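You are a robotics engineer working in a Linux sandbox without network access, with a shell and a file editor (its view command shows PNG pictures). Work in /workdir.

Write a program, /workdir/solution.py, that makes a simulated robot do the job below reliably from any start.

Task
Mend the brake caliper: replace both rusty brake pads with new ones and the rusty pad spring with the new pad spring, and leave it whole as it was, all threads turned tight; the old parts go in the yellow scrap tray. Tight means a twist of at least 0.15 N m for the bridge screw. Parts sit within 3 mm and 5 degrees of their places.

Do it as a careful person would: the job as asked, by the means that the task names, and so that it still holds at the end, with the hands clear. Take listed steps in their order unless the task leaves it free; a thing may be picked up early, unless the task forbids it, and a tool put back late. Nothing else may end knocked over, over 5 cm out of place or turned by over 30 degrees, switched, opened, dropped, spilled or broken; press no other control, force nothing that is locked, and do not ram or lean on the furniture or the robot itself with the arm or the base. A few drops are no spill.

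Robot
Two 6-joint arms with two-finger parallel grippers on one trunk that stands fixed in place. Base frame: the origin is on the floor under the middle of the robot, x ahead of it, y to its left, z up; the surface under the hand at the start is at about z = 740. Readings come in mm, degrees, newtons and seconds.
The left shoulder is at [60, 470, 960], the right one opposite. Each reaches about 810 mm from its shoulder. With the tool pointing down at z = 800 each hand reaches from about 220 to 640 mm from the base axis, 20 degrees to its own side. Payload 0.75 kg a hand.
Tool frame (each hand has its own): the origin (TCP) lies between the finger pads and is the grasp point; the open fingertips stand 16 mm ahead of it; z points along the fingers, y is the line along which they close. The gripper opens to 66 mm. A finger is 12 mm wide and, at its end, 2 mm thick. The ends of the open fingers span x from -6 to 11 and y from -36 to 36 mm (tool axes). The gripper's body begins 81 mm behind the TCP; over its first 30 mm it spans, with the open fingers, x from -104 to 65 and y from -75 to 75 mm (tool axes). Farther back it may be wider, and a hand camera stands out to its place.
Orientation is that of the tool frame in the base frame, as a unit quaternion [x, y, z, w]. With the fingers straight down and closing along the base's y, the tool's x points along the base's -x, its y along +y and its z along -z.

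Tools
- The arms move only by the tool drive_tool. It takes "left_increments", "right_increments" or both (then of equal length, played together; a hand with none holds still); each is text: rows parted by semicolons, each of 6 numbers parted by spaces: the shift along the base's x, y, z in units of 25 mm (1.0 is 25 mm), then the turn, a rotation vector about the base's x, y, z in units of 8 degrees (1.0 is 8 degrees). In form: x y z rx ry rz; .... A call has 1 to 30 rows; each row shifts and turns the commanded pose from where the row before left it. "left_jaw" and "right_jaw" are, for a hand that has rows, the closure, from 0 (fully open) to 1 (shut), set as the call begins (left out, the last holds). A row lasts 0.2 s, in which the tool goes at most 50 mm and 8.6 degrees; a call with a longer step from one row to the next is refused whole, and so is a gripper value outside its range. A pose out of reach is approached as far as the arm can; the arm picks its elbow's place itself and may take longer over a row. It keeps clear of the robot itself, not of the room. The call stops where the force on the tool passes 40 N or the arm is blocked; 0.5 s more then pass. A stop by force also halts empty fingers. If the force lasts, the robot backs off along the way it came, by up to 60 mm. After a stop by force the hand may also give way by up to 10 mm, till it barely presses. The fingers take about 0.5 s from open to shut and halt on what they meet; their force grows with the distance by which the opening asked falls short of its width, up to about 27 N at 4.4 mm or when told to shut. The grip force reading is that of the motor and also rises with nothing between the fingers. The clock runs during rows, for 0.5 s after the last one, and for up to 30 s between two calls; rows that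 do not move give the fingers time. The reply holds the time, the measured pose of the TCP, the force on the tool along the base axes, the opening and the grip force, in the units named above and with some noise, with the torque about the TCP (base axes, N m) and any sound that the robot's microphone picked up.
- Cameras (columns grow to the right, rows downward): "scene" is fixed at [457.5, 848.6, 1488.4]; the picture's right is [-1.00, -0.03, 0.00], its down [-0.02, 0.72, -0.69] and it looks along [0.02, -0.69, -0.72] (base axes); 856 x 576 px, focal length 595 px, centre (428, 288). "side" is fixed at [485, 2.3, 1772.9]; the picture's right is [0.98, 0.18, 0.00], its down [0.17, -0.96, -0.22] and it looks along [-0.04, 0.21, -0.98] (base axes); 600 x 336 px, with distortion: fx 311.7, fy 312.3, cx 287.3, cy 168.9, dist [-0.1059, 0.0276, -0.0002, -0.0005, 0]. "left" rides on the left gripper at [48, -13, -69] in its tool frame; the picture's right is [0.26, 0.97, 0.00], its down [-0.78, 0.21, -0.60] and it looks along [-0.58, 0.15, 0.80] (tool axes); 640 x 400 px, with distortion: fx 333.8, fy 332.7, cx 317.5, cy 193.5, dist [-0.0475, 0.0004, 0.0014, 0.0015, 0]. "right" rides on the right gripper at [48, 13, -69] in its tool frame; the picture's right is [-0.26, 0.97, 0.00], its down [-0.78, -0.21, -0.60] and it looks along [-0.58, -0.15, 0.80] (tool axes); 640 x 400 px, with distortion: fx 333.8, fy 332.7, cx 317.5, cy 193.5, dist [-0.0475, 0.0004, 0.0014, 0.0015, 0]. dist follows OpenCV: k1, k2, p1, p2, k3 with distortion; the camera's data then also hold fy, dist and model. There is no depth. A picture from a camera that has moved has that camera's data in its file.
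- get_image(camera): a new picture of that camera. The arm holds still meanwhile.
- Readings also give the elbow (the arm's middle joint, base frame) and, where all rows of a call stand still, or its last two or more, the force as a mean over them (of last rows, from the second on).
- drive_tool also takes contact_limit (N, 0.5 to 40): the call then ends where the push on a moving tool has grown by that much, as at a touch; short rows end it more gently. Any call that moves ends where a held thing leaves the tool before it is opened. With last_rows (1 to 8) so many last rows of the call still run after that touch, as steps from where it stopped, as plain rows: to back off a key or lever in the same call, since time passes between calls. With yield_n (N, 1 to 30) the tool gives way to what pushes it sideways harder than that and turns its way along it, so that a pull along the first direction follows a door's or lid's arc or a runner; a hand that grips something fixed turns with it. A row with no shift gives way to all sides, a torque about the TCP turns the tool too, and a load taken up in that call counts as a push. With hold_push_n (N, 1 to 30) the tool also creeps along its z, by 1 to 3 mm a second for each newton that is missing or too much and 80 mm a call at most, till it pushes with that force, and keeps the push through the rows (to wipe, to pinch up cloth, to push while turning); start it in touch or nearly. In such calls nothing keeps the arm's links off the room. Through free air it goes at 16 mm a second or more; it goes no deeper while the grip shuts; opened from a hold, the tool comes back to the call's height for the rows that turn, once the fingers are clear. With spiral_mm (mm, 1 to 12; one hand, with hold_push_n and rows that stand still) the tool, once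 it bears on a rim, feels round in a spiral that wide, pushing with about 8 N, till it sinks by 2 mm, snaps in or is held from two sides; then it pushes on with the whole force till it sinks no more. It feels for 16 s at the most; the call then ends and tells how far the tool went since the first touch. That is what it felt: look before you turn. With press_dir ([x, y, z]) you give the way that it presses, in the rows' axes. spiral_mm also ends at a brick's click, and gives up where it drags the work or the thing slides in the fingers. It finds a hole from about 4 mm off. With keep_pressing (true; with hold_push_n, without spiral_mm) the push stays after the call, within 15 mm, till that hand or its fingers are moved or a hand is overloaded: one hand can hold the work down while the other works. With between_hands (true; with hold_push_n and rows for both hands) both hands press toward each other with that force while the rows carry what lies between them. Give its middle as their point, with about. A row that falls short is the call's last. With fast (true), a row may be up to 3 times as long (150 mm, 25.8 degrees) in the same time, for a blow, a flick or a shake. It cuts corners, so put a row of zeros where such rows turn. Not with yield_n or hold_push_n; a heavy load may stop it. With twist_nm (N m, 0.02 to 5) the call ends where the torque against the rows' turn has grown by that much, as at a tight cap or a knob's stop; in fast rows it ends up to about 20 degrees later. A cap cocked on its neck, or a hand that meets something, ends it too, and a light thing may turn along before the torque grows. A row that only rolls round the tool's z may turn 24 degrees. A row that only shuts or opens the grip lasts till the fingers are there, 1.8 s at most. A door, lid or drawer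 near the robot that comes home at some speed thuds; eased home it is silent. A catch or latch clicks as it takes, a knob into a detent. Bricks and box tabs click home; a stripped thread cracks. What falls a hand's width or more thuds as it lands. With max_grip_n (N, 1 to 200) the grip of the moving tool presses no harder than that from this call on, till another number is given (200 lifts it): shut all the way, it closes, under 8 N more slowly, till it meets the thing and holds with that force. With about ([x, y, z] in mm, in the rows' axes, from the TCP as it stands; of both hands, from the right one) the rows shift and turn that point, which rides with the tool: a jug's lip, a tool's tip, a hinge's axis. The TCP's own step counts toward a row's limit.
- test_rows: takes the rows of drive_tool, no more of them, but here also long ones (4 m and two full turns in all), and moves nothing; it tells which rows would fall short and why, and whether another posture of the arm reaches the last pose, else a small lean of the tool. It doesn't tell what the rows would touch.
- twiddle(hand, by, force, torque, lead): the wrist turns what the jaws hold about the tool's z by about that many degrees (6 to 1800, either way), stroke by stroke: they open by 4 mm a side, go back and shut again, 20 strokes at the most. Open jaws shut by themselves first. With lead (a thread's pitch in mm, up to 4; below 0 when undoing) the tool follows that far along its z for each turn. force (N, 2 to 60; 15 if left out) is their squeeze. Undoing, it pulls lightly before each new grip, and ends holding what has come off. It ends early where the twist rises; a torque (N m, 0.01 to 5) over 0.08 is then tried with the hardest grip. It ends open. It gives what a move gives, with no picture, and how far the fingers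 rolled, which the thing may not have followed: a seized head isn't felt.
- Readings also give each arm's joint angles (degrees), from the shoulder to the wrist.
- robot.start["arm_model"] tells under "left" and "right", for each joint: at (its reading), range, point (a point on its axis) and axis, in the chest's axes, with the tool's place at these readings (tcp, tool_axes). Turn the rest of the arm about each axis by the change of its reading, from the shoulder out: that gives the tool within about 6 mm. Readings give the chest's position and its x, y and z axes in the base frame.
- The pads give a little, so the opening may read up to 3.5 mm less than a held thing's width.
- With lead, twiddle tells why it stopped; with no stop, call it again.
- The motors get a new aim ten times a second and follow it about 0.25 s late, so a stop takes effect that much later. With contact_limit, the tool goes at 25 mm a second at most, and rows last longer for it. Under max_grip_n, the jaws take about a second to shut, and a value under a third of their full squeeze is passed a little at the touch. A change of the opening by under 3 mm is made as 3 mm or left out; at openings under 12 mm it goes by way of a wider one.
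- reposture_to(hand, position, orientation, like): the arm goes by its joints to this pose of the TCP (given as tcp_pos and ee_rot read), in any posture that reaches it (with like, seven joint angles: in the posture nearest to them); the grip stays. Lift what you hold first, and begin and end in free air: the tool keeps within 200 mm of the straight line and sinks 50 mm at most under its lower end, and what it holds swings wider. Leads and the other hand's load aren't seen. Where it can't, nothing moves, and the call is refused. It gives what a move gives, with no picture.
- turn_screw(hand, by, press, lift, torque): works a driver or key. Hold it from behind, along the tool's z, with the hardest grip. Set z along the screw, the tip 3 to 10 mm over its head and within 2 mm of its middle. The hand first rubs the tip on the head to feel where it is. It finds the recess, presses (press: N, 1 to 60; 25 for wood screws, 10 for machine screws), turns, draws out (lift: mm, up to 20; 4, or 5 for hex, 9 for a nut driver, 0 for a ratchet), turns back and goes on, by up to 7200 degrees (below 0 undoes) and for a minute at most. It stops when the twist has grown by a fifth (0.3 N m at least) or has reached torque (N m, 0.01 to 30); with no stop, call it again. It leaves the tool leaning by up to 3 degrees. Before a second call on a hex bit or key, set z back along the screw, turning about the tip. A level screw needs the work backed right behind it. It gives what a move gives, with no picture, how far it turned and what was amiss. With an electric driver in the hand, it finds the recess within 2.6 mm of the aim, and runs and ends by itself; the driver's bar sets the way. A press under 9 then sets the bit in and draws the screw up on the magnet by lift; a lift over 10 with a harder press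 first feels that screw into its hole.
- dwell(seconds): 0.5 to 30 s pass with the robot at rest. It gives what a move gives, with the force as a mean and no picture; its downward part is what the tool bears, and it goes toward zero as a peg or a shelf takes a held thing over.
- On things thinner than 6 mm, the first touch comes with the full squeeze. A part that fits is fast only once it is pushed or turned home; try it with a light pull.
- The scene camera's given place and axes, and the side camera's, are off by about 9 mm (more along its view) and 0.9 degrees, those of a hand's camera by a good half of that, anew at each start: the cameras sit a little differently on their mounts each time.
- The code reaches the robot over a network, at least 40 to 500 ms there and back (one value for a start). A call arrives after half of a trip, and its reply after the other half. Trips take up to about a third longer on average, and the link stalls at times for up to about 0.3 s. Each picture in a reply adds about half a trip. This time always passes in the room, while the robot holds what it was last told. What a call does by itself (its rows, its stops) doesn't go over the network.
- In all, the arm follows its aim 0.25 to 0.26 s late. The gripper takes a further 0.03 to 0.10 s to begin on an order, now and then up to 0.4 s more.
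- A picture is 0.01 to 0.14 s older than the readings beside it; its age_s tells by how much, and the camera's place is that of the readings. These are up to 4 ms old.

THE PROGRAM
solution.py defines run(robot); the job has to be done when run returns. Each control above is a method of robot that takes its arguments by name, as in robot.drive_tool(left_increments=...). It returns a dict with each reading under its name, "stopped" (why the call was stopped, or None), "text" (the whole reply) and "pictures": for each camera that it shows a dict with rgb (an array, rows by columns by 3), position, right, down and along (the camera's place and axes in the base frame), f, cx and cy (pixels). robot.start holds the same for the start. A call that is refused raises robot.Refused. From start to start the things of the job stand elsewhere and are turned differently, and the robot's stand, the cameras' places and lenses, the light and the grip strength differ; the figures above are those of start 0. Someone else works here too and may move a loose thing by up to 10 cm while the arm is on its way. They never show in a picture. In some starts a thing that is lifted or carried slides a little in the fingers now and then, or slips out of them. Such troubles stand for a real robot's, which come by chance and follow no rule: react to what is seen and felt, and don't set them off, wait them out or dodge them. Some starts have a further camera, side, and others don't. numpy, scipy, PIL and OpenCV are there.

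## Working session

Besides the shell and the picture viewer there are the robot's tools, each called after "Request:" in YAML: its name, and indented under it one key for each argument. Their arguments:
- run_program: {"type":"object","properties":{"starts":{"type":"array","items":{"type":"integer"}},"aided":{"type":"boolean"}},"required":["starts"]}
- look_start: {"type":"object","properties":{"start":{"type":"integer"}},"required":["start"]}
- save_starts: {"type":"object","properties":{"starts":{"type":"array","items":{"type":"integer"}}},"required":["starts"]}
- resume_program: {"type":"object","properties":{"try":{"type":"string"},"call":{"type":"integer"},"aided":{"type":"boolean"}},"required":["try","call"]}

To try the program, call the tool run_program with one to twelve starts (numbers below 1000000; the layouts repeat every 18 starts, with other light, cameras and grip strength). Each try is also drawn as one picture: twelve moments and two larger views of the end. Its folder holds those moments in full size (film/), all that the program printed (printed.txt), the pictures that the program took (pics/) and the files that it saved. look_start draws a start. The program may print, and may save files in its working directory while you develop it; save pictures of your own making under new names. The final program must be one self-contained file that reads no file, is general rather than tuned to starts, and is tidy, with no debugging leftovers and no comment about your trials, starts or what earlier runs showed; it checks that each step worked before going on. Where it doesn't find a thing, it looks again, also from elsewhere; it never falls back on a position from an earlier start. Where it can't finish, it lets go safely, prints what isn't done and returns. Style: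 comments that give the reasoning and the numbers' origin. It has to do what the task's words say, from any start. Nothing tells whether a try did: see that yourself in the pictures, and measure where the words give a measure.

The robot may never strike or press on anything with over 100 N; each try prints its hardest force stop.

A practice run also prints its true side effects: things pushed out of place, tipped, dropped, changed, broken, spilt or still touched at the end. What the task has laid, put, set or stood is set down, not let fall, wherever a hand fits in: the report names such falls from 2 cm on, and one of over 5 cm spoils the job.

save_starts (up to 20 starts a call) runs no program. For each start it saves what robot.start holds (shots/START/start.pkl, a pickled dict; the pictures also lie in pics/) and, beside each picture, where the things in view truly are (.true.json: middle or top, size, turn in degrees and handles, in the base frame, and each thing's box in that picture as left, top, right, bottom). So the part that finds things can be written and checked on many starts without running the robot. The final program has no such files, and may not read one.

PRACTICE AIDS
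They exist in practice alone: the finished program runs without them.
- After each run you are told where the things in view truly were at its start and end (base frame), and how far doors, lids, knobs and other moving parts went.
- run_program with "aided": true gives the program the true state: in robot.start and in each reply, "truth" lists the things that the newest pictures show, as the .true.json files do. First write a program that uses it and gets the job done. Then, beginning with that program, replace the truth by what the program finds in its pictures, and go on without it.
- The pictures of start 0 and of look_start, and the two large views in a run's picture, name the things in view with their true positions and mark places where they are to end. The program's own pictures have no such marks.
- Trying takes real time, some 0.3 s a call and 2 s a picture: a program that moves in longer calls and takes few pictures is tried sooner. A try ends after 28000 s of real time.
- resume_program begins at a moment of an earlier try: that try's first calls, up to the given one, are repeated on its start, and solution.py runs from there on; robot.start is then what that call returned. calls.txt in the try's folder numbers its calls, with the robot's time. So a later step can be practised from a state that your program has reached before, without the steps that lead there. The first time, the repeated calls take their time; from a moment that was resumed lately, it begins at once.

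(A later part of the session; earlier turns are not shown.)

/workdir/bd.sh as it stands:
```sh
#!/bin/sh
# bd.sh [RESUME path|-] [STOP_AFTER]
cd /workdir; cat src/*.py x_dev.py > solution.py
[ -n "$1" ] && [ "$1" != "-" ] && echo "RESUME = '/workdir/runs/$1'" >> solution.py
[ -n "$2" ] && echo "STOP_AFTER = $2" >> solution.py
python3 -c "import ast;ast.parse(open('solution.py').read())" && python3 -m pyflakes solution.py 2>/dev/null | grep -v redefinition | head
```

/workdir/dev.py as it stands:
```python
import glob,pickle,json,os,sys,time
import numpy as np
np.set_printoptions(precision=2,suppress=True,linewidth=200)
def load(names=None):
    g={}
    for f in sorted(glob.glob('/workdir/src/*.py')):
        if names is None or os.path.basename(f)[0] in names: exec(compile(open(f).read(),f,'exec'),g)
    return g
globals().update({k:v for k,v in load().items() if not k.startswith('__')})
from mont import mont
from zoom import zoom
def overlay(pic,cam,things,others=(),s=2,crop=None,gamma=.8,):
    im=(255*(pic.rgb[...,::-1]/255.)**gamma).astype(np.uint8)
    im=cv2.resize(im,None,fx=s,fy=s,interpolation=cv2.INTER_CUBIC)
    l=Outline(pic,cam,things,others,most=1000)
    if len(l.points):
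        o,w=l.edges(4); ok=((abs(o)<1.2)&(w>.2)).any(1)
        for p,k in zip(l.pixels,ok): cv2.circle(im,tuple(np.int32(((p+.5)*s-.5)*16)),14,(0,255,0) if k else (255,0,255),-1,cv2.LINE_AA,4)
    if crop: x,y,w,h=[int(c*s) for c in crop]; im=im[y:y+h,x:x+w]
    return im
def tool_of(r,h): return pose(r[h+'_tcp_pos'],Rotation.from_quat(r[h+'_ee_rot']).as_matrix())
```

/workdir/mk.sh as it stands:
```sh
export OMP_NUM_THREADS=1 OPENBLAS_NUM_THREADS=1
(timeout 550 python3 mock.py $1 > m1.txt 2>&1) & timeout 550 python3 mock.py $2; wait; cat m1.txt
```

```bash
cd /workdir && cat src/j_job.py
```

```text
# ---------------------------------------------------------------------------------------------
# The job.
# ---------------------------------------------------------------------------------------------

def make_pad(name, plate, lining):
    # The tab is 4.7 thick and stands 12 mm over the deck; the fingertips stop 2.5 mm above that.
    grips = pinches((-4.65, 0, 22.5), EX, 4.5, 10)
    # A pad that lies flat can be stood up by the edges of its tab, or only moved by its body.
    makeshifts = [*all_round([(-4.65, 0, 21), (-4.65, 0, 24)], EY, 27.5, 12, 1),
                  *all_round([(-4.65, 0, 26)], EX, 4.5, 10, 1),
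                  *all_round([(0, y, z) for y in (-30, 0, 30) for z in (-22, 3)], EX, 13.5, 12, 2),
                  *all_round([(x, y, -9) for x in (-3, 3) for y in (-25, 25)], EZ, 45.4, 12, 3)]
    return Part(name, pad_shape(plate, lining), plate, 360, 64, grips, makeshifts,
                [(rot_y(90), 25), (rot_y(-90), 30)])


def make_spring(name, paint):
    # By the sides of its hump; across its ends only if it cannot be reached otherwise.
    grips = pinches((0, 0, 3.5), EY, 20, 10) + pinches((0, 0, 4), EX, 37.3, 10, 4)
    makeshifts = [grip for skew in (-30, -15, 0, 15, 30) for slant in (-16, -8, 0, 8, 16) for x in (-10, 0, 10)
                  for grip in pinches((x, 0, 3.5), rot_z(skew) @ EY, 20, 12 + abs(skew) / 5,
                                      1 + abs(skew) / 10 + abs(slant) / 5, slant)]
    makeshifts += [*all_round([(0, -9, 6), (0, 9, 6)], EX, 37.3, 10, 2),
                   *all_round([(x, 0, z) for x in (-12, 12) for z in (8, 11)], EY, 18.5, 12, 2)]
    # From its back it is turned until it stands on one wing, and then falls the right way up.
    tilts = [(rot_x(side * angle), angle / 3) for angle in (25, 45, 60, 72) for side in (1, -1)]
    return Part(name, spring_shape(paint), paint, 180, 28, grips, makeshifts, [*tilts, (rot_x(180), 45)])


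def make_bridge():
    return Part("bridge", bridge_shape(), YELLOW, 180, 30, pinches((0, 0, 9.5), EX, 25.2, 7),
                all_round([(0, y, 12) for y in (-25, 0, 25)], EX, 25.2, 10, 1))


PAD_SEATS = [pose((side * PAD_SEAT, 0, PAD_HEIGHT), rot_z(90 + 90 * side)) for side in (-1, 1)]
SPRING_SEATS = [pose((0, 0, SPRING_SEAT), rot_z(yaw)) for yaw in (0, 180)]
BRIDGE_SEATS = [pose((0, 0, DECK), rot_z(yaw)) for yaw in (0, 180)]
SCREW_SEATS = [pose((0, side * SCREW_SPAN, HEAD_SEAT)) for side in (1, -1)]


class Job(Handler):
    def __init__(self, robot):
        self.caliper = Thing("caliper", caliper_shape(), RED, resting(0, 180))
        self.rack = Thing("rack", rack_shape(), BLUE, resting(0, 180))
        self.key = Thing("hex key", key_shape(), GREEN, resting(0, 360))
        self.tray = Thing("scrap tray", tray_shape(), YELLOW, resting(0, 180))
        self.bridge = make_bridge()
        self.screws = [Thing(which + " screw", screw_shape()) for which in ("first", "second")]
        self.old_pads = [make_pad("rusty pad", RUST, RUST) for _ in range(2)]
        self.new_pads = [make_pad("new pad", BLUE, DIM) for _ in range(2)]
        self.old_spring, self.new_spring = make_spring("rusty spring", RUST), make_spring("new spring", STEEL)
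        self.unsure, self.bridge_pulled = [], False
        super().__init__(robot, [self.caliper, self.rack, self.key, self.tray, self.bridge, *self.screws,
                                 *self.old_pads, *self.new_pads, self.old_spring, self.new_spring])

    def steps(self):
        first, second = self.screws
        return [("find the parts", self.survey),
                ("undo the first screw", lambda: Spinner(self, first).undo()),
                ("undo the second screw", lambda: Spinner(self, second).undo()),
                ("take off the bridge", self.remove_bridge),
                ("scrap the rusty spring", lambda: self.scrap(self.old_spring)),
                ("scrap the first rusty pad", lambda: self.scrap(self.old_pads[0])),
                ("scrap the second rusty pad", lambda: self.scrap(self.old_pads[1])),
                ("fit the first new pad", lambda: self.fit_pad(1)),
                ("fit the second new pad", lambda: self.fit_pad(2)),
                ("fit the new spring", self.fit_spring),
                ("put the bridge back", self.fit_bridge),
                ("drop the first screw into its hole", lambda: Spinner(self, first).centre()),
                ("drop the second screw into its hole", lambda: Spinner(self, second).centre()),
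                ("tighten the first screw", lambda: self.tighten(first)),
                ("tighten the second screw", lambda: self.tighten(second))]

    def attempt(self, step):
        """Runs a step. After a mishap it frees the hand and begins that step again."""
        for tries_left in range(7, -1, -1):
            try:
                self.free_hand()
                return step()
            except Trouble as trouble:
                if isinstance(trouble, Lost):
                    self.forget(trouble.thing)
                if not tries_left:
                    raise
                print("  %s; trying again" % trouble)

    def free_hand(self):
        """Sets down what the hand holds, or draws it back from what it is at."""
        arm = self.busy
        if arm and arm.held:
            self.put_aside(arm)
        elif arm and self.room(arm.place(), arm.gap, self.scenery()) < 5:
            arm.open_to(max(arm.gap, 20))
            arm.glide(backed(arm.place(), 30), 5)

    def need(self, thing):
        """Looks for a thing unless its place is known."""
        fallen = isinstance(thing, Part) and thing.last is not None
        if not (thing.known() or (self.locate(thing) if fallen else self.find(thing))):
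            raise Trouble("the %s is nowhere to be seen" % thing.name)

    def locate(self, part):
        """Finds a part that has fallen or been moved, whichever way up and wherever it has come to rest."""
        for point in islice(self.leads(part), 7):
            # What shows in the tray may be other scrap that has toppled, so it is tried last.
            for place in sorted(self.whereabouts(part, point), key=self.in_tray):
                self.lay(part, place)
                if part.base is self.tray and part.paint == RUST:
                    return True
                if sum(self.inspect(part, 190, bearing) for bearing in (-50, 50)):
                    return True
                self.put(part, None, None, SURE)
        return False

    def lay(self, part, place):
        """Believes a part at a pose: in or on a fixture that it touches, else on the bench."""
        touched = [base for base in (self.caliper, self.rack)
                   if base.shape.clearance(carry(inv(base.place()) @ place, part.shape.spots)).min() < 3]
        base = self.tray if self.in_tray(place) else touched[0] if touched else None
        flat = level(place, [rest for rest, _ in part.stances])
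        if base:
            self.put(part, base, inv(base.place()) @ place, spread(2, 3))
        elif abs(place - flat)[2, 3] < 4 and angle_between(place[2, :3], flat[2, :3]) < 6:
            self.put(part, None, flat, upright_doubt(flat, 2, 2) + spread(.4, 1))
        else:
            self.put(part, None, place, spread(2, 3))

    def in_tray(self, place):
        return self.tray.known() and (abs(carry(inv(self.tray.place()), place[:3, 3])) < (72, 97, 55)).all()

    def seated(self, part, seats):
        """Whether a part sits within the task's 3 mm and 5 degrees, less what the pictures may err."""
        if part.base is not self.caliper:
            return False
        misses = [change_between(seat, part.on(self.caliper)) for seat in seats]
        return any(norm(miss[:3]) < 2.7 and norm(miss[3:]) < 4.3 for miss in misses)

    def survey(self):
        for arm in self.arms:
            self.learn_fingers(Picture(self.robot.start["pictures"][arm.side]), arm)
        for arm in self.arms:
            self.go(arm, PARKED)
        for part, seat in [(self.bridge, BRIDGE_SEATS[0]), *zip(self.screws, SCREW_SEATS),
                           *zip(self.old_pads, PAD_SEATS), (self.old_spring, SPRING_SEATS[0])]:
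            self.put(part, self.caliper, seat, SURE)
        self.need(self.caliper)
        # Views from several sides tell each arm's joint errors apart.
        for arm in sorted(self.arms, key=lambda each: each is not self.busy):
            seen = [self.inspect(self.caliper, distance, bearing, [arm], [self.bridge])
                    for distance, bearing in ((300, 0), (230, -70), (200, 70), (180, 140), (180, -130))]
            if sum(seen) < 2:
                raise Lost(self.caliper, "does not show to the %s hand" % arm.side)
        for pad, x in zip(self.new_pads, (-27, 27)):
            self.put(pad, self.rack, pose((x, 0, 36)), SURE)
        self.need(self.rack)
        self.sort_out_pads()
        if not self.key.known():
            self.find(self.key, tries=5)    # only to keep clear of it
        self.need(self.new_spring)
        self.need(self.tray)
        self.floor = BENCH

    def sort_out_pads(self):
        """Tells which way each new pad's lining faces, by which of the two outlines fits better."""
        agreed = np.zeros((2, 2))
        for bearing in (-60, 60):
            self.inspect(self.rack, 200, bearing)
            arm = self.busy
            picture = self.snap(arm)
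            for k, pad in enumerate(self.new_pads):
                for flip in (0, 1):
                    place = pad.place() @ pose(rotation=rot_z(180 * flip))
                    agreed[k, flip] += fit(picture, arm.camera(), [(pad.shape, place)], self.scenery(arm, [pad]),
                                           spread(.4, .4), place[:3, 3]).count
        for pad, flip in zip(self.new_pads, agreed.argmax(1)):
            self.put(pad, self.rack, pad.local @ pose(rotation=rot_z(180 * flip)), spread((.7, 1.5, .5), 1))

    def take(self, part, places, lift, care=1., extra=0.):
        """Gets a part into a hand that can bring it to one of the places, by way of the bench if need be."""
        for _ in range(6):
            self.need(part)
            cost, arm, grip, relay = self.plan(part, places, lift, care, extra)
            if np.isinf(cost):
                self.bring_out(part)
                continue
            self.pick(arm, part, grip)
            if relay is None:
                return arm
            self.set_down(arm, None, relay)
        raise Trouble("no good grip on the " + part.name)

    def best_place(self, arm, places, lift, extra=0.):
        """Of these places, the one that suits the grip the hand has; the last 3 mm the part may drop."""
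        part = arm.held
        costs = self.strains([arm.grip], places, lift)[self.arms.index(arm), :, 0] + extra
        _, index = cheapest(costs, lambda p: self.clear(part, raised(places[p], 3), arm.grip))
        if index is None:
            raise Trouble("the %s cannot be put in its place from this grip" % part.name)
        return places[index]

    def remove_bridge(self):
        """The loose screws hang in the bridge and go with it."""
        self.need(self.bridge)
        if self.bridge_pulled and self.seated(self.bridge, BRIDGE_SEATS):
            # It did not come off before, so a screw may still be in its thread.
            self.seat_screws()
            for screw in self.screws:
                Spinner(self, screw).undo()
        if self.bridge.base is self.caliper:
            self.hang_screws(SCREW_FREE)
            places = self.bench_places(self.bridge)
            way = norm(places[:, :3, 3] - self.caliper.place()[:3, 3], axis=1) / 200
            # The middle of the bench is the only part that both arms reach; it is kept free.
            extra, self.bridge_pulled = way + 3 * (abs(places[:, 1, 3]) < 130), True
            arm = self.take(self.bridge, places, 25, extra=extra)
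            self.hang_screws(0)
            self.set_down(arm, None, self.best_place(arm, places, 25, extra))
        self.hang_screws(9)

    def hang_screws(self, rise):
        for screw, seat in zip(self.screws, SCREW_SEATS):
            self.put(screw, self.bridge, raised(seat, rise - DECK), SURE)

    def tray_places(self, part):
        """Poses on the tray's floor, 12 mm from its wall and 15 mm from the other scrap."""
        others = [(each.shape, each.on(self.tray)) for each in self.riders(self.tray) if each is not self.tray]
        places = []
        for local in (pose((x, y, TRAY_FLOOR + part.rests[0][2, 3] - BENCH), rot_z(yaw))
                      for x in range(-48, 49, 16) for y in range(-72, 73, 18) for yaw in range(0, 360, 20)):
            points = carry(local, part.shape.spots[::8])
            if (abs(points[:, :2]) < (63, 88)).all() and all(
                    shape.clearance(carry(inv(place), points)).min() > 15 for shape, place in others):
                places.append(local)
        return self.tray.place() @ np.array(places).reshape(-1, 4, 4)

    def scrap(self, part):
        self.need(self.tray)
        self.need(part)
        if part.base is self.tray:
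            return
        if not self.inspect(self.tray, 300):
            raise Lost(self.tray, "is not where it was")
        places = self.tray_places(part)
        # Scrap goes near the wall, which leaves room for the rest.
        extra = -abs(carry(inv(self.tray.place()), places[:, :3, 3])[:, 0]) / 100 + .5
        arm = self.take(part, places, 50, extra=extra)
        local = inv(self.tray.place()) @ self.best_place(arm, places, 50, extra)
        self.travel(arm, self.carrying(arm, raised(self.tray.place() @ local, 50)))
        if not self.shows_paint(self.check_hold(arm, self.tray), arm, self.tray):
            self.forget(self.tray)
            self.need(self.tray)
            local = inv(self.tray.place()) @ self.best_place(arm, self.tray_places(part), 50)
        self.set_down(arm, self.tray, local)

    def fit_pad(self, count):
        """Sees to it that so many new pads are seated."""
        for pad in self.new_pads:
            self.need(pad)
        pads = [pad for pad in self.new_pads if not self.seated(pad, PAD_SEATS)]
        if len(pads) <= 2 - count:
            return
        places = self.caliper.place() @ np.array(
            [seat for seat in PAD_SEATS if not any(self.seated(pad, [seat]) for pad in self.new_pads)])
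        # A pad that has gone astray comes first; else the pairing that strains the arms least.
        pads.sort(key=lambda pad: (pad.base is not self.caliper, pad.base is self.rack))
        if len(pads) == 2 and pads[0].base is self.rack:
            costs = [sum(self.plan(pad, place[None], pad.draw, 2)[0] for pad, place in zip(order, places))
                     for order in (pads, pads[::-1])]
            pads, places = pads[::1 if costs[0] < costs[1] else -1], places[:1]
        arm = self.take(pads[0], places, pads[0].draw, 2)
        seat = self.hover(arm, places, 70)
        # The window is 2 mm longer than the pad; the slot beside the disc 1.5 mm wider.
        out = EX * np.sign(seat[0, 3])
        self.corner_first(arm, seat, EY, 41, 52, 10, [
            (6, -4.5, -3.5 * out, 1), (-7, -4.5, -3.5 * out, 1), (-7, 5, 3 * out, 1), (-21, 2.5, 3 * out, 1),
            (-20, 2, 3 * out, 0), (-30, 1, 3 * out, 0), (-48, 0, out, 0)])
        self.seat(arm, seat)

    def fit_spring(self):
        self.need(self.new_spring)
        if self.seated(self.new_spring, SPRING_SEATS):
            return
        places = self.caliper.place() @ np.array(SPRING_SEATS)
        arm = self.take(self.new_spring, places, 28, 2)
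        seat = self.hover(arm, places, 35)
        # It passes between the tabs, 18 mm above its seat, with 1.8 mm to spare on either side.
        self.corner_first(arm, seat, EX, 19, 18, 15, [
            (5, -3.5, ORIGIN, 1), (-5, -3.5, ORIGIN, 1), (-5, 4, ORIGIN, 1), (-9, 3.5, ORIGIN, 0)])
        arm.settle(self.carrying(arm, raised(self.caliper.place() @ seat, 9)), 1, 2)
        self.seat(arm, seat)

    def hover(self, arm, places, height):
        """Brings the held part over the seat that suits its grip, by way of a place from which both
        show well. Returns that seat in the caliper's axes."""
        seat = inv(self.caliper.place()) @ self.best_place(arm, places, height)
        for back in (45, 0):
            tool = backed(self.carrying(arm, raised(self.caliper.place() @ seat, height)), back)
            if arm.joints_for(tool) is not None:
                self.travel(arm, tool)
                self.check_hold(arm, self.caliper)
        self.best_place(arm, self.caliper.place() @ seat[None], height)     # it may have slid on the way
        return seat

    def corner_first(self, arm, seat, along, half, rim, tilt, stages):
        """Enters a close opening with one lower corner, then slides to that end and levels out.

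        The arm's aim scatters by more than the play, but a tilted part has several mm of it.
        Each stage gives that corner's height over the rim, its shift toward its own end, a
        further shift, and whether the part is still tilted. All is in the caliper's axes."""
        def tool(end, height, shift, aside, tilted):
            corner = seat[:3, 3] + end * half + bottom
            local = turned(seat, np.cross(EZ, end) * tilt * tilted, corner)
            return self.carrying(arm, self.caliper.place() @ shifted(local, end * shift + aside + EZ * (rim + height)))

        bottom = EZ * arm.held.shape.corners[:, 2].min()
        ends = sorted((along, -along), key=lambda each: arm.strain(tool(each, *stages[0])))
        if np.isinf(arm.strain(tool(ends[1], *stages[0]))):
            ends[1] = ends[0]
        for end in (ends[0], ends[0], ends[1]):
            arm.glide(tool(end, *stages[0]), 5)
            arm.settle(tool(end, *stages[0]), 1.2, 2, carry(arm.held.on(arm), bottom))
            self.check_hold(arm, self.caliper)
            lowest = carry(arm.held.on(arm), bottom)
            arm.settle(tool(end, *stages[0]), 1.2, 2, lowest)
            if all(arm.lower(tool(end, *stage), 2.5, lowest, (0, 3)) < 3.5 for stage in stages[1:]):
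                return
            arm.glide(raised(arm.place(), arm.miss(tool(end, *stages[0]))[2] + 10), 4)
            self.check_hold(arm, self.caliper)
        raise Trouble("the %s does not go into the caliper" % arm.held.name)

    def seat(self, arm, seat):
        """Lowers the part until it bears, lets it go, and measures how it sits."""
        part = arm.held
        high = arm.lower(self.carrying(arm, self.caliper.place() @ seat), 1)
        if high > 5:
            arm.glide(raised(arm.place(), part.draw), 4)
            raise Trouble("the %s does not reach its seat" % part.name)
        self.release(arm, self.caliper, seat, spread(1.5, 2.5))
        if not sum([self.sees(arm, part), self.inspect(part, 170, 60, [arm])]):
            raise Lost(part, "does not show in its seat")
        if not self.seated(part, [seat]):
            raise Trouble("the %s sits askew" % part.name)

    def fit_bridge(self):
        self.need(self.bridge)
        if self.seated(self.bridge, BRIDGE_SEATS):
            return self.seat_screws()
        places = self.caliper.place() @ np.array(BRIDGE_SEATS)
        self.inspect(self.bridge, 170, 90)
        arm = self.take(self.bridge, places, 30, 2)
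        self.hang_screws(0)
        seat = self.hover(arm, places, 30)

        def tool(height, shift=ORIGIN):
            return self.carrying(arm, shifted(self.caliper.place() @ seat, shift + EZ * height))

        arm.glide(tool(16), 4)
        arm.settle(tool(16), .8, 1.5)
        high = arm.lower(tool(0), 1.5, presses=(2, 4))
        # Its hollow feet go over bushes 4 mm high; on top of them it circles until it drops.
        for radius in (1.5, 3, 4.5):
            for angle in range(0, 360, 90):
                if high > 2:
                    arm.follow(arm.path_through([tool(-3, rot_z(angle + more) @ EX * radius)
                                                 for more in (22, 45, 67, 90)]), touching=True)
                    high = -arm.miss(tool(0))[2]
        if high > 2:
            arm.glide(tool(30), 4)
            raise Trouble("the bridge does not sit down")
        self.release(arm, self.caliper, seat, spread(.5, .5))
        self.seat_screws()

    def seat_screws(self):
        for screw, place in zip(self.screws, SCREW_SEATS):
            self.put(screw, self.caliper, raised(place, SCREW_FREE), spread(.3, 1))

    def tighten(self, screw):
        if not Spinner(self, screw).tighten():
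            self.unsure.append("the twist on the %s read too low" % screw.name)


def run(robot):
    job = Job(robot)
    steps = job.steps()
    try:
        while steps:
            print(steps[0][0])
            job.attempt(steps[0][1])
            steps.pop(0)
        print("Not done: %s." % "; ".join(job.unsure) if job.unsure else "The caliper is mended.")
    except Trouble as trouble:
        print("Stopped, since %s. Not done: %s." % (trouble, "; ".join(name for name, _ in steps)))
    job.free_hand()
    job.use(None)
```

```bash
cd /workdir && cat x_dev.py x_drop.py wv.py trv.sh ed.py; ls runs | tail -20
```

```text
# ---- development harness ----
import pickle as _pk, time as _tm, traceback as _tb, builtins as _bi
np.set_printoptions(precision=1, suppress=True, linewidth=250)
RESUME = None
STOP_AFTER = None
LIMIT = 4500
_T = open('trace.txt', 'w', buffering=1)
_S = dict(calls=0, time=0., truth=None, pics=0, job=None, origin=None, depth=0)
def tr(*a): _bi.print('%4d %5.0f' % (_S['calls'], _S['time']), *a, file=_T)
def print(*a): tr('##', *a); (a and str(a[0]).startswith(('  ', 'Stopped', 'The ', 'Not'))) and _bi.print('%d %.0fs' % (_S['calls'], _S['time']), *a)
class _Spy:
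    def __init__(s, robot): s._r, s.start, s.Refused = robot, robot.start, robot.Refused
    def __getattr__(s, name):
        f = getattr(s._r, name)
        def g(**k):
            _S['calls'] += 1
            if _S['time'] > LIMIT: raise RuntimeError('harness time limit')
            try: r = f(**k)
            except s.Refused as e: tr('REFUSED', name, e); raise
            _S['time'] = r.get('time', _S['time'])
            if name == 'get_image':
                _S['pics'] += 1; t = r.get('truth'); _S['truth'] = t['things'] if isinstance(t, dict) else t; _S['data'] = r['pictures'][k['camera']]
            else:
                extra = [l for l in r['text'].split('\n') if not l.startswith(('chest', 'left_', 'right_', 'time', 'left ', 'right '))]
                if r.get('stopped') or 'out of reach' in r['text'] or 'sound' in r['text'] or 'hear' in r['text']: tr('REPLY', name, r.get('stopped'), '|', ' '.join(extra)[:200])
            return r
        return g
_NAMES = {'new pad': ('new brake pad', 0), 'rusty pad': ('rusty brake pad', 0), 'new spring': ('new pad spring', 6.3), 'rusty spring': ('rusty pad spring', 6.3),
          'bridge': ('pad bridge', 8), 'first screw': ('bridge screw', -8.5), 'second screw': ('bridge screw', -8.5), 'scrap tray': ('yellow scrap tray', 20)}
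def _rel(thing):
    job = _S['job']; P = thing.place()
    if job.caliper.known():
        C = job.caliper.place(); C = C @ pose(rotation=rot_z(180 * (C[0, 0] < 0))); P = inv(C) @ P
    return P
def _vs(thing):
    if thing.name not in _NAMES or not thing.known(): return ''
    n, dz = _NAMES[thing.name]; P = _rel(thing); c = carry(P, (0, 0, dz)); s = 'at %s yaw %.0f tilt %.0f' % (c, yaw_of(P), angle_between(P[:3, 2], EZ))
    ts = [t for t in _S['truth'] or [] if t['name'] == n]
    if ts and _S['origin'] is not None:
        t = min(ts, key=lambda t: norm(t['centre'] - _S['origin'] - c))
        s += ' ERR %s yaw %.0f tilt %s' % (c - (t['centre'] - _S['origin']), wrapped(yaw_of(P) - t['yaw'] - 90, 180), t.get('tilt'))
    return s
_fits = []
_fit = fit
def fit(*a, **k): r = _fit(*a, **k); _S['fit'] = r; return r
def _wrap(cls, name, before=None, after=None):
    f = getattr(cls, name)
    def g(self, *a, **k):
        if before: before(self, *a, **k)
        r = f(self, *a, **k)
        if after: after(r, self, *a, **k)
        return r
    setattr(cls, name, g)
def _state(job):
    ref = lambda b: None if b is None else ('arm', job.arms.index(b)) if b in job.arms else ('thing', job.things.index(b))
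    plain = lambda o, skip: {k: v for k, v in vars(o).items() if k not in skip and isinstance(v, (int, float, str, bool, np.ndarray, np.generic, type(None)))}
    return dict(state=job.state.copy(), doubt=job.doubt.copy(), things=[(ref(t.base), plain(t, ('errors', 'base', 'span', 'paint'))) for t in job.things],
                arms=[(ref(a.held), plain(a, ('errors', 'held', 'span'))) for a in job.arms], busy=ref(job.busy), job=plain(job, ('state', 'doubt', 'busy')), casts=job.casts)
def _restore(job, st):
    de = lambda r: None if r is None else (job.arms if r[0] == 'arm' else job.things)[r[1]]
    job.state[:] = st['state']; job.doubt[:] = st['doubt']; job.busy = de(st['busy']); vars(job).update(st['job']); job.casts = st['casts']
    for t, (b, v) in zip(job.things, st['things']): vars(t).update(v); t.base = de(b)
    for a, (h, v) in zip(job.arms, st['arms']): vars(a).update(v); a.held = de(h)
def _b_learn(self, picture, arm, thing, along=(), **k): _S['pre'] = _state(self); _S['was'] = inv(arm.camera()) @ thing.place()
def _a_learn(ok, self, picture, arm, thing, along=(), **k):
    f = _S['fit']; now = inv(arm.camera()) @ thing.place(); d = change_between(np.eye(4), inv(_S['was']) @ now, thing.shape.middle)
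    tr('  learn#%d p%d' % (len(_fits), _S['pics']), arm.side[0], thing.name, 'ok' if ok else 'NO', '%d/%.2f' % (f.count, f.share), 'd %.1f/%.1f' % (norm(d[:3]), norm(d[3:])), _vs(thing))
    st = _S['pre']; st['doubt'] = st['doubt'].astype(np.float32)
    _fits.append(dict(pic=_S['pics'], call=_S['calls'], side=arm.side, thing=self.things.index(thing) if thing in self.things else None, along=[self.things.index(x) for x in along], k=k, st=st, ok=ok, truth=_S['truth']))
_wrap(Cell, 'learn', _b_learn, _a_learn)
_pics = {}
def _a_pic(p, self, camera): _pics[_S['pics']] = dict(_S['data'], rgb=cv2.imencode('.jpg', np.asarray(_S['data']['rgb'], np.uint8), [1, 97, cv2.IMWRITE_JPEG_SAMPLING_FACTOR, cv2.IMWRITE_JPEG_SAMPLING_FACTOR_444])[1], camera=camera)
_wrap(Cell, 'picture', None, _a_pic)
_drv = []
_wrap(Arm, 'drive', lambda self, aims, *a, **k: _S.update(d0=(self.joints.copy(), self.aim.copy())), lambda r, self, aims, *a, **k: _drv.append(dict(
    side=self.side, call=_S['calls'], t=_S['time'], q0=_S['d0'][0], aim0=_S['d0'][1], aims=np.array(aims), q=self.joints.copy(), aim=self.aim.copy(), sag=self.sag.copy(), touching=self.touching,
    held=bool(self.held), stop=r, k=k, M=self.reply[self.side + '_moment'], F=self.reply[self.side + '_wrist_force'], gap=self.gap)))
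_wrap(Arm, 'settle', lambda self, *a, **k: _S.update(c0=_S['calls']), lambda r, self, target, s=0, u=0, point=TIP, **k: tr('  settle', r, _S['calls'] - _S['c0'], self.miss(target, point)))
_wrap(Arm, 'lower', None, lambda r, self, target, e=0, point=TIP, *a, **k: tr('  lower %.1f' % r, self.miss(target, point)))
_wrap(Arm, 'shut', None, lambda r, self: tr('  shut %.1f force %.0f' % (self.gap, self.reply[self.side + '_gripper_force'])))
_wrap(Handler, 'pick', lambda self, arm, part, g: tr('pick', part.name, arm.side, 'w', g.width, 'x%.1f' % g.extra, 'lean %.0f' % angle_between((part.place() @ g.pose)[:3, 2], -EZ), arm.rough_joints(part.place() @ g.pose).round(), _vs(part)))
_wrap(Handler, 'set_down', lambda self, arm, base, local: tr('set_down', base and base.name, local[:3, 3], '%.0f' % yaw_of(local)))
_wrap(Handler, 'release', lambda self, arm, base, local, d: tr('release', _vs(arm.held), 'lead', (arm.aim - arm.joints - arm.sag)))
_wrap(Mover, 'find', lambda self, thing, *a, **k: tr('find', thing.name), lambda r, self, thing, *a, **k: tr('found', r, r and thing.place()[:3, 3], r and round(yaw_of(thing.place()))))
_wit = []
_wrap(Mover, 'witnesses', None, lambda r, self, point: _wit.append(dict(pics=list(range(_S['pics'] - len(r) + 1, _S['pics'] + 1)), cams=[w.camera for w in r], st=_state(self), truth=_S['truth'], point=point)))
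_wrap(Mover, 'whereabouts', lambda self, part, near: tr('whereabouts', part.name, near), lambda r, self, part, near: (_wit[-1].update(thing=self.things.index(part), found=r), tr(' wit#%d' % (len(_wit) - 1), *['%s up %s' % (p[:3, 3], p[2, :3]) for p in r])))
_wrap(Job, 'locate', None, lambda r, self, part: tr('located', r, part.base and part.base.name, r and part.place()[2, :3], _vs(part)))
_wrap(Handler, 'plan_aside', None, lambda r, self, part, *a: tr('aside', r[0].side, 'rel', r[1].pose[:3, 2], 'tip', carry(r[1].pose, TIP), 'w', r[1].width, 'to', r[2][:3, 3], 'up', r[2][2, :3], 'lean %.0f' % angle_between((r[2] @ r[1].pose)[:3, 2], -EZ)))
_wrap(Handler, 'refit', lambda self, p, arm: _S.update(was0=arm.held.on(arm)), lambda r, self, p, arm: tr('  refit', change_between(_S['was0'], arm.held.on(arm), TIP), 'gap %.1f' % arm.gap))
_wrap(Spinner, '__init__', None, lambda r, self, *a: tr('spinner', self.arm.side, self.lean, self.low, self.high))
_wrap(Spinner, 'let_go', lambda self, held: tr(' stroke', 'ok' if held else 'MISS', 'gap %.1f' % self.arm.gap, 'flats', self.flats, 'rise %.1f' % self.rise()))
_wrap(Spinner, 'lifts_out', None, lambda r, self: tr(' lifts', r))
_wrap(Spinner, 'force_on', None, lambda r, self, a: tr(' twist %.2f' % r))
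_job_init, _steps, _attempt, _run = Job.__init__, Job.steps, Job.attempt, run
def _init(self, robot):
    _job_init(self, robot); _S['job'] = self
    if RESUME:
        ck = _pk.load(open(RESUME, 'rb')); _restore(self, ck['st']); _S.update(calls=ck['calls'], origin=ck['origin'], first=ck['step'], album=ck['album'])
        self.album = [(np.unpackbits(g).reshape(400, 640) > 0, Lens(dict(l, rgb=np.zeros((400, 640)))), c) for g, l, c in ck['album']]
        r = robot.dwell(seconds=.5)
        for a in self.arms: a.note(r)
Job.__init__ = _init
def _my_steps(self):
    st = _steps(self); _S['names'] = [n for n, _ in st]; _S['k'] = _S.get('first', 0)
    return st[_S['k']:STOP_AFTER]
Job.steps = _my_steps
def _my_attempt(self, step):
    alb = [(np.packbits(g), dict(f=l.focal[0], fy=l.focal[1], cx=l.centre[0], cy=l.centre[1], dist=l.dist), c) for g, l, c in self.album]
    _pk.dump(dict(st=_state(self), calls=_S['calls'], origin=_S['origin'], step=_S['k'], album=alb), open('ck%02d.pkl' % _S['k'], 'wb'))
    tr('CHECKPOINT', _S['k']); _S['k'] += 1
    return _attempt(self, step)
Job.attempt = _my_attempt
def run(robot):
    spy = _Spy(robot); t0 = _tm.time()
    if RESUME: spy.start = _pk.load(open(RESUME.rsplit('/', 1)[0] + '/start.pkl', 'rb'))
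    else:
        t = robot.start.get('truth'); t = t['things'] if isinstance(t, dict) else t
        b = [x for x in t or [] if x['name'] == 'pad bridge']
        if b: _S['origin'] = np.array([*b[0]['centre'][:2], 740.])
    _pk.dump(dict(spy.start), open('start.pkl', 'wb'))
    try: _run(spy)
    except Exception: e = _tb.format_exc(); tr(e); _bi.print(e[-700:])
    finally:
        _pk.dump(dict(fits=_fits, pics=_pics, drv=_drv, wit=_wit), open('fits.pkl', 'wb'))
        _bi.print('calls %d pics %d sim %.0fs real %.0fs cpu %.0fs' % (_S['calls'], _S['pics'], _S['time'], _tm.time() - t0, _tm.process_time()))


# ---- drop test: lets parts fall on purpose to practise the recovery ----
CYCLES = [('pad', 'bench'), ('spring', 'bench'), ('pad', 'caliper'), ('pad', 'rack'), ('spring', 'caliper'), ('pad', 'tray')]
def _cycle(job, kind, where, rng):
    part = job.new_spring if kind == 'spring' else job.new_pads[0]
    def get():
        places = job.bench_places(part); return job.take(part, places, 40, extra=norm(places[:, :2, 3] - (400, 0), axis=1) / 200)
    box_ = {}
    def first():
        arm = get()
        for _ in range(300):
            base = dict(bench=None, caliper=job.caliper, rack=job.rack, tray=job.tray)[where]
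            xy = base.place()[:2, 3] + rng.normal(0, 25, 2) if base else rng.uniform((340, -250), (540, 250))
            top = dict(bench=0, caliper=125, rack=70, tray=40)[where]
            P = pose((*xy, part.rests[0][2, 3] + top + (rng.uniform(40, 160) if not base else rng.uniform(25, 50))), turn(rng.normal(0, 10, 3) * (1, 1, 0)) @ rot_z(rng.uniform(0, 360)))
            tool = job.carrying(arm, P)
            if arm.strain(tool) < 5 and job.gaps(carry(P, part.shape.corners), job.scenery(without=[part])).min() > 15 and job.room(tool, 40, job.scenery(without=[part])) > 15: break
        else: job.put_aside(arm); return
        job.travel(arm, tool); arm.drive([], jaw=1 - (arm.gap + 14) / 66, rest=6); job.forget(part); box_['t'] = _S['time']
        print('  DROP', kind, where, P[:3, 3])
    _attempt(job, first)
    if 't' not in box_: return
    def second():
        job.need(part)
        print('   at', part.base and part.base.name, 'up', part.place()[2, :3], _vs(part))
        arm = get()
        job.put_aside(arm); ok = job.sees(arm, part)
        print('   back', ok, '%.0fs' % (_S['time'] - box_['t']), _vs(part))
    _attempt(job, second)
def _drop_steps(self):
    rng = np.random.default_rng(int(abs(self.arms[0].joints).sum() * 1000) + SEED)
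    st = [_steps(self)[0]] + [('cycle', lambda c=c: _cycle(self, *c, rng)) for c in CYCLES]
    _S['k'] = _S.get('first', 0); return st[_S['k']:STOP_AFTER]
Job.steps = _drop_steps
def _once(self, step):
    global _attempt
    keep, _attempt = _attempt, (lambda s, f: f()) if _S.get('k') else _attempt
    def g():
        global _attempt
        _attempt = keep; step()
    return _my_attempt(self, g)
Job.attempt = _once
SEED = 0
# wv.py run:wit ... : replays a search for a fallen part -> v/wv.png
from fv import *
def witnesses(run,k):
    d,job=logs(run);w=d['wit'][k];restore(job,w['st']);part=job.things[w.get('thing',0)];part.last=w['point'];job.floor=BENCH
    ws=[]
    for n,cam in zip(w['pics'],w['cams']):
        arm=job.arms[d['pics'][n]['camera']=='right'];arm.fingers.shape=finger_shape(round(arm.gap,1));tool=cam@inv(arm.camera(np.eye(4)))
        ws.append(Witness(pic(run,n),cam,[STAND,*job.scenery(),(arm.fingers.shape,tool)]))
    return job,part,ws,w
def crop(w,c,size=260,half=75):
    px=w.picture.pixels(carry(inv(w.camera),c));x,y=np.int32(np.clip(px,half,w.picture.size-half))-half;return (x,y,2*half,2*half)
if __name__=='__main__':
    rows=[]
    for a in sys.argv[1:]:
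        run,k=a.split(':');job,part,ws,w=witnesses(run,int(k));job.witnesses=lambda p:ws;t0=time.time()
        found=job.whereabouts(part,part.last);name={'new pad':'new brake pad','new spring':'new pad spring','rusty pad':'rusty brake pad','rusty spring':'rusty pad spring','bridge':'pad bridge'}[part.name]
        ts=[t for t in w['truth'] or [] if t['name']==name];t=min(ts,key=lambda t:norm(np.array(t['centre'][:2])-w['point'][:2])) if ts else None
        print(a,'%.0fs'%(time.time()-t0),'true',t and (t['centre'],t.get('tilt')),'clusters',clusters(ws,part.paint,part.last)[:3].round().tolist(),'found',[(carry(p,part.shape.middle).round().tolist(),p[2,:3].round(2).tolist()) for p in found])
        c=carry(found[0],part.shape.middle) if found else [*clusters(ws,part.paint,part.last),w['point']][0];row=[]
        for x in ws:
            cr=crop(x,c);s=220/150
            row.append(cv2.resize(overlay(x.picture,x.camera,[(part.shape,found[0] if found else pose((0,0,0)))],x.others,s,cr),(220,220)))
        if '-g' in os.environ.get('O',''):
          for x in ws:
            a,b,c_,d=crop(x,c);g=x.gain[:,b:b+d,a:a+c_];row.append(cv2.resize(np.uint8(np.dstack([g[part.paint],g[DIM],g[part.paint]*0]).clip(0,1)*255),(220,220)))
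        rows.append(np.hstack(row))
    W=max(r.shape[1] for r in rows);rows=[np.pad(r,((0,0),(0,W-r.shape[1]),(0,0))) for r in rows]
    if W<700 and len(rows)>1: rows+=[rows[0]*0]*(len(rows)%2);rows=[np.hstack(rows[i:i+2]) for i in range(0,len(rows),2)]
    cv2.imwrite('v/wv.png',np.vstack(rows))
#!/bin/sh
# trv.sh run from to : trace without the routine caliper fits
awk -v a=$2 -v b=$3 '$1>=a && $1<=b' /workdir/runs/$1/trace.txt | grep -v "caliper ok\|CHECKPOINT" | sed 's/  */ /g; s/\[ /[/g; s/ \]/]/g; s/learn#/#/; s/ tilt / t/g; s/ yaw / y/g' | cut -c1-${4:-150}
def sub(f,*pairs):
    f='/workdir/'+f; s=open(f).read()
    for a,b in zip(pairs[::2],pairs[1::2]):
        assert s.count(a)==1,(f,s.count(a),a); s=s.replace(a,b)
    open(f,'w').write(s)
def between(f,a,b,new):
    f='/workdir/'+f; s=open(f).read(); assert s.count(a)==1,(f,s.count(a),a); i=s.index(a); j=s.index(b,i) if b else len(s); open(f,'w').write(s[:i]+new+s[j:])
025_start1
025_start10
025_start15
025_start16
025_start17
025_start2
025_start3
025_start5
025_start6
025_start7
025_start9
026_start2
027_start0
027_start1
027_start4
027_start9
028_start0
028_start1
028_start4
028_start9
```

```bash
cd /workdir && ./bd.sh && time sh mk.sh "0 1 2 3 4 5 6 7 8" "9 10 11 12 13 14 15 16 17" 2>&1 | cut -c1-220 | tail -50
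```

```text
9 [ 525. -100.] | R25:100 R0:320 R19/43 >(345,-150)/64 | R14/42 >(370,25)/59 L0/51 >tray/64 | R15/42 >(395,25)/54 L5/49 >tray/52 | R30/40 >(395,25)/54 L5/49 >tray/49 | R15/51 >seat/41 | R30/56 >seat/39 | R14/94 >seat/41 
10 [475.  50.] | L0:320 R20:100 L14/40 >(345,150)/104 | L14/42 >tray/109 | L14/45 >tray/73 | L25/41 >tray/107 | R5/48 >(345,0)/55 L15/66 >seat/44 | R0/63 >(320,0)/53 L24/78 >seat/40 | R0/75 >(320,-75)/76 L19/50 >seat/47 
11 [475. -50.] | L20:100 R0:320 R14/42 >(370,-175)/81 | R20/48 >(320,100)/45 L0/82 >tray/67 | L34/40 >tray/54 | R30/47 >(345,125)/54 L0/81 >tray/58 | R14/67 >seat/44 | R25/66 >seat/42 | R15/51 >seat/41 | R19/96 >seat/47 
12 [475. -50.] | L20:100 R0:320 R14/42 >(420,-350)/95 | R14/42 >(320,50)/57 L0/69 >tray/67 | L34/40 >tray/54 | R24/41 >(370,50)/60 L0/56 >tray/58 | R15/67 >seat/44 | R25/66 >seat/42 | R14/101 >seat/41 | R15/96 >seat/42 |
13 [475. -50.] | L20:100 R0:320 R14/42 >(370,-175)/87 | R14/42 >(320,50)/57 L0/69 >tray/67 | L34/40 >tray/54 | R25/41 >(345,75)/58 L0/69 >tray/58 | R15/67 >seat/44 | R25/66 >seat/42 | R14/74 >seat/41 | R20/89 >seat/47 | 
14 [ 525. -100.] | R25:100 R0:320 R19/43 >(445,-275)/80 | R14/42 >(370,25)/59 L0/51 >tray/64 | R15/42 >(395,25)/54 L5/49 >tray/52 | R29/40 >(395,25)/54 L5/49 >tray/49 | R15/51 >seat/41 | R30/56 >seat/40 | R14/94 >seat/41
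15 [525. 100.] | L0:320 L25:100 L19/42 >(395,150)/100 | L14/42 >tray/97 | L15/42 >tray/59 | L29/40 >tray/57 | R10/43 >(395,0)/51 L15/55 >seat/41 | R30/36 >(420,-50)/49 L30/54 >seat/38 | R0/87 >(370,-25)/51 L14/55 >seat/4
16 [475. -50.] | L20:100 R0:320 R14/42 >(370,-175)/81 | R14/42 >(320,50)/57 L0/69 >tray/67 | L35/40 >tray/54 | R24/41 >(370,50)/60 L0/56 >tray/58 | R15/67 >seat/44 | R25/66 >seat/42 | R14/64 >seat/41 | R19/95 >seat/47 | 
noview new spring 253.67488798311553 0
17 [475.  50.] | L0:320 R20:100 L14/40 >(345,150)/104 | L14/42 >tray/109 | L14/45 >tray/73 | L25/41 >tray/107 | R5/48 >(370,-25)/58 L15/52 >seat/44 | R0/63 >(370,-75)/64 L25/52 >seat/40 | R45/46 >(320,25)/88 L10/47 >seat
0 [475. 150.] | L0:320 L0:320 L0/53 >(345,150)/88 | L0/54 >tray/81 | L0/57 >tray/99 | L5/46 >tray/87 | R20/40 >(320,50)/49 L0/67 >seat/56 | R5/44 >(320,25)/49 L5/62 >seat/45 | L15/44 >seat/69 | L0/88 >seat/53 | 21s 254ca
1 [ 475. -150.] | R0:320 R0:320 R0/53 >(345,-150)/88 | R0/54 >(345,0)/48 L0/48 >tray/49 | R0/57 >(320,0)/54 L0/50 >tray/54 | R5/46 >(345,0)/53 L10/58 >tray/52 | R0/85 >seat/56 | R5/68 >seat/45 | Rx33/44 >(420,-325)/59 R0
2 [475.  50.] | L0:320 R20:100 L14/40 >(345,150)/104 | L14/42 >tray/109 | L14/45 >tray/73 | L25/41 >tray/107 | R5/48 >(370,-25)/58 L15/52 >seat/44 | R0/63 >(370,-75)/64 L25/52 >seat/40 | R35/40 >(320,25)/83 L10/47 >seat/
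3 [475.  50.] | L0:320 R20:100 L14/40 >(345,150)/104 | L14/42 >tray/109 | L14/45 >tray/73 | L25/41 >tray/107 | R0/63 >(370,-100)/73 L24/41 >seat/56 | R5/48 >(395,-100)/64 L30/45 >seat/46 | L15/44 >seat/41 | L19/106 >seat
4 [475.  50.] | L0:320 R20:100 L14/40 >(345,150)/104 | L14/42 >tray/109 | L14/45 >tray/73 | L25/41 >tray/107 | R5/48 >(370,0)/49 L15/60 >seat/44 | R0/63 >(345,-25)/55 L24/72 >seat/40 | R0/59 >(320,-50)/69 L14/53 >seat/41
5 [475. -50.] | L20:100 R0:320 R14/42 >(320,-150)/74 | R14/42 >(320,50)/57 L0/69 >tray/67 | L34/40 >tray/54 | R25/41 >(370,50)/60 L0/56 >tray/58 | R14/67 >seat/44 | R25/66 >seat/42 | R14/100 >seat/41 | R10/83 >seat/35 | 
6 [475.  50.] | L0:320 R20:100 L14/40 >(345,150)/104 | L14/42 >tray/109 | L14/45 >tray/73 | L25/41 >tray/107 | R5/48 >(370,-25)/58 L15/52 >seat/44 | R0/63 >(370,-75)/64 L25/52 >seat/40 | R5/84 >(320,-75)/69 L19/50 >seat/
7 [475.  50.] | L0:320 R20:100 L14/40 >(320,150)/101 | L14/42 >tray/109 | L14/45 >tray/73 | L24/41 >tray/107 | R5/48 >(345,-50)/70 L15/49 >seat/44 | R0/63 >(370,-75)/64 L25/52 >seat/40 | L14/85 >seat/41 | L19/102 >seat/4
8 [475.  50.] | L0:320 R20:100 L14/40 >(345,150)/104 | L14/42 >tray/109 | L14/45 >tray/73 | L24/41 >tray/107 | R5/48 >(370,-25)/58 L15/52 >seat/44 | R0/63 >(370,-75)/64 L25/52 >seat/40 | R0/78 >(320,-75)/76 L19/50 >seat/
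real	2m56.940s
user	5m32.745s
sys	0m3.442s
```

```bash
cd /workdir && grep -n "wit#\|DROP\|located" runs/028_start1/trace.txt | cut -c1-200 | head -20; echo; grep -n "wit#\|DROP\|located" runs/028_start9/trace.txt | cut -c1-200 | head -30; echo; grep -n "wit#\|DROP\|located\|free way" runs/028_start4/trace.txt | cut -c1-200 | head -30; cat fv.py
```

```text
47:  92   224 ##   DROP pad bench [409.1 -12.3 906.4]
49: 104   247  wit#0
51: 121   286  wit#1 [ 369.4 -319.3  748.1] up [-1.  -0.1 -0. ]
54: 126   301 located True None [-1. -0. -0.] at [-100.7 -166.     7.5] yaw -174 tilt 92 ERR [ 3.3 -1.  -1.5] yaw 38 tilt 93
99: 212   461  wit#2 [ 595.8 -140.6  740.5] up [0. 0. 1.] [809.4 -82.2 850.5] up [ 0.9 -0.3 -0.2]
102: 216   478 located True None [ 0. -0.  1.] at [121.1  14.2   5.9] yaw 44 tilt 0 ERR [ 0.1  2.2 -0.1] yaw -0 tilt 0
127: 259   562 ##   DROP spring bench [453.6 -34.8 834.7]
129: 271   585  wit#3 [456.6  -5.  750.7] up [0. 0. 1.] [456.5  -5.1 751. ] up [0. 0. 1.] [239.5 105.7 789.5] up [-0.6 -0.8 -0.1]
132: 279   626 located True None [-0. -0.  1.] at [-19.2 147.6  18.4] yaw -85 tilt 0 ERR [-0.2 -0.4 12.4] yaw -0 tilt 180
142: 303   682  wit#4 [457.   -6.1 751.2] up [0. 0. 1.]
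145: 307   703 located True None [ 0. -0.  1.] at [-18.9 147.5  18.7] yaw -85 tilt 0 ERR [ 0.1 -0.5 12.7] yaw -0 tilt 180
155: 330   758  wit#5 [457.1  -6.2 750.6] up [ 0. -0.  1.]
158: 334   779 located True None [-0.  0.  1.] at [-18.8 147.7  18.9] yaw -85 tilt 0 ERR [ 0.2 -0.3 12.9] yaw -0 tilt 180
168: 358   835  wit#6 [457.2  -6.  750.7] up [ 0. -0.  1.]
171: 362   855 located True None [-0.  0.  1.] at [-18.7 147.5  18.5] yaw -85 tilt 0 ERR [ 0.3 -0.5 12.5] yaw -0 tilt 180
181: 386   911  wit#7 [457.   -6.1 750.5] up [0.1 0.  1. ]
184: 390   931 located True None [0. 0. 1.] at [-18.6 147.6  18.6] yaw -85 tilt 1 ERR [ 0.4 -0.4 12.6] yaw -0 tilt 180
194: 415   985  wit#8 [456.9  -5.9 750.8] up [0. 0. 1.]
197: 419  1007 located True None [ 0. -0.  1.] at [-18.6 147.7  18.5] yaw -85 tilt 1 ERR [ 0.4 -0.3 12.5] yaw -0 tilt 180
207: 441  1060  wit#9 [456.8  -6.  750.4] up [ 0. -0.  1.]

47: 104   237 ##   DROP pad bench [ 439.9 -151.9  912.7]
49: 117   264  wit#0 [ 358.4 -231.9  746.7] up [-1.  0. -0.]
52: 122   278 located True None [-1.  0.  0.] at [-161.1 -130.5    6.7] yaw -40 tilt 90 ERR [-0.1  0.5 -1.3] yaw -70 tilt 92
107: 221   450  wit#1 [ 403.7 -203.3  739.9] up [-0.  0.  1.]
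110: 226   471 located True None [-0. -0.  1.] at [-115.8 -100.3    5.8] yaw -3 tilt 0 ERR [ 0.2  0.7 -0.2] yaw -0 tilt 0
121: 244   497 ##   DROP spring bench [ 341.  -174.8  893. ]
123: 258   525  wit#2 [ 344.6 -175.1  740.1] up [-0. -0.  1.]
126: 263   542 located True None [-0.  0.  1.] at [-175.3  -72.2    5.7] yaw -36 tilt 0 ERR [-0.3  0.8 -0.3] yaw -0 tilt 0
155: 309   615 ##   DROP pad caliper [ 523.8 -120.6  934.6]
157: 309   615  wit#3
159: 331   676  wit#4
161: 339   705  wit#5
163: 355   744  wit#6
165: 371   781  wit#7
167: 383   805  wit#8
169: 401   842  wit#9
170: 401   842 located False None False 
173: 401   842  wit#10
175: 424   905  wit#11
177: 447   967  wit#12
179: 447   967  wit#13
181: 463  1007  wit#14
183: 475  1030  wit#15
185: 493  1068  wit#16
186: 493  1068 located False None False 
189: 493  1068  wit#17
191: 516  1129  wit#18
193: 528  1154  wit#19
195: 536  1181  wit#20
197: 552  1220  wit#21

48: 107   294 ##   DROP pad bench [ 438.8 -156.3  889. ]
50: 119   323  wit#0 [ 401.3 -213.3  745.6] up [-1.  0.  0.]
53: 123   334 located True None [-1.  0. -0.] at [ -80.5 -261.     6.3] yaw 127 tilt 90 ERR [-0.5  0.  -0.7] yaw -30 tilt 90
97: 196   491 ##   DROP spring bench [ 451.6 -224.4  862.1]
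99: 209   524  wit#1 [ 463.6 -213.9  752.6] up [-0.2 -0.2  1. ]
102: 214   546 located True rack [-0.2 -0.2  1. ] at [ -20.  -262.1   19.3] yaw 122 tilt 17 ERR [-2.  -0.1  0.3] yaw -3 tilt 17
118: 227   571 ##   the right arm has no free way; trying again
121: 227   571 ##   the right arm has no free way; trying again
124: 227   571 ##   the right arm has no free way; trying again
127: 227   571 ##   the right arm has no free way; trying again
130: 227   571 ##   the right arm has no free way; trying again
133: 227   571 ##   the right arm has no free way; trying again
136: 227   571 ##   the right arm has no free way; trying again
139: 227   571 ## Stopped, since the right arm has no free way. Not done: cycle; cycle; cycle; cycle.
164:    raise Trouble("the %s arm has no free way" % arm.side)
165:<run_path>.Trouble: the right arm has no free way
# offline replay of logged fits:  fv.py run:fit run:fit ...  -> v/fv.png
from dev import *
import cv2
G=Job.__init__.__globals__
_runs={}
def logs(run):
    if run not in _runs:
        _runs.clear()
        d=pickle.load(open('runs/%s/fits.pkl'%run,'rb'));st=pickle.load(open('runs/%s/start.pkl'%run,'rb'))
        class R: start=st
        _runs[run]=d,Job(R)
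    return _runs[run]
def restore(job,st):
    de=lambda r:None if r is None else (job.arms if r[0]=='arm' else job.things)[r[1]]
    job.state[:]=st['state'];job.doubt[:]=st['doubt'];job.busy=de(st['busy']);vars(job).update(st['job'])
    for t,(b,v) in zip(job.things,st['things']): vars(t).update({k:x for k,x in v.items() if k!='paint'});t.base=de(b)
    for a,(h,v) in zip(job.arms,st['arms']): vars(a).update(v);a.held=de(h)
def pic(run,n):
    d,job=logs(run);p=d['pics'][n];return Picture(dict(p,rgb=cv2.imdecode(p['rgb'],1)),job.casts[p['camera']])
def state(run,k):
    d,job=logs(run);f=d['fits'][k];restore(job,f['st']);arm=job.arms[f['side']=='right']
    return job,pic(run,f['pic']),arm,job.things[f['thing']] if f['thing'] is not None else arm.fingers,f
def tile(job,p,arm,thing,size=330,paint=None):
    px=p.pixels(carry(inv(arm.camera())@thing.place(),thing.shape.corners));lo,hi=px.min(0),px.max(0);w=min(400,max(hi-lo)+40);c=np.clip((lo+hi)/2,w/2,p.size-w/2)
    s=size/w;crop=(*(c-w/2),w,w);im=overlay(p,arm.camera(),[(thing.shape,thing.place())],job.scenery(arm,[thing]),s,crop);out=[cv2.resize(im,(size,size))]
    if paint is not None:
        x,y,w,_=map(int,crop);out.append(cv2.resize(cv2.cvtColor(np.uint8(255*p.paint[paint][y:y+w,x:x+w]),cv2.COLOR_GRAY2BGR),(size,size)))
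    return np.vstack(out)
if __name__=='__main__':
    ims=[]
    for a in sys.argv[1:]:
        run,k=a.split(':');job,p,arm,thing,f=state(run,int(k));ims.append(tile(job,p,arm,thing,paint=thing.paint))
    cv2.imwrite('v/fv.png',np.hstack(ims))
```

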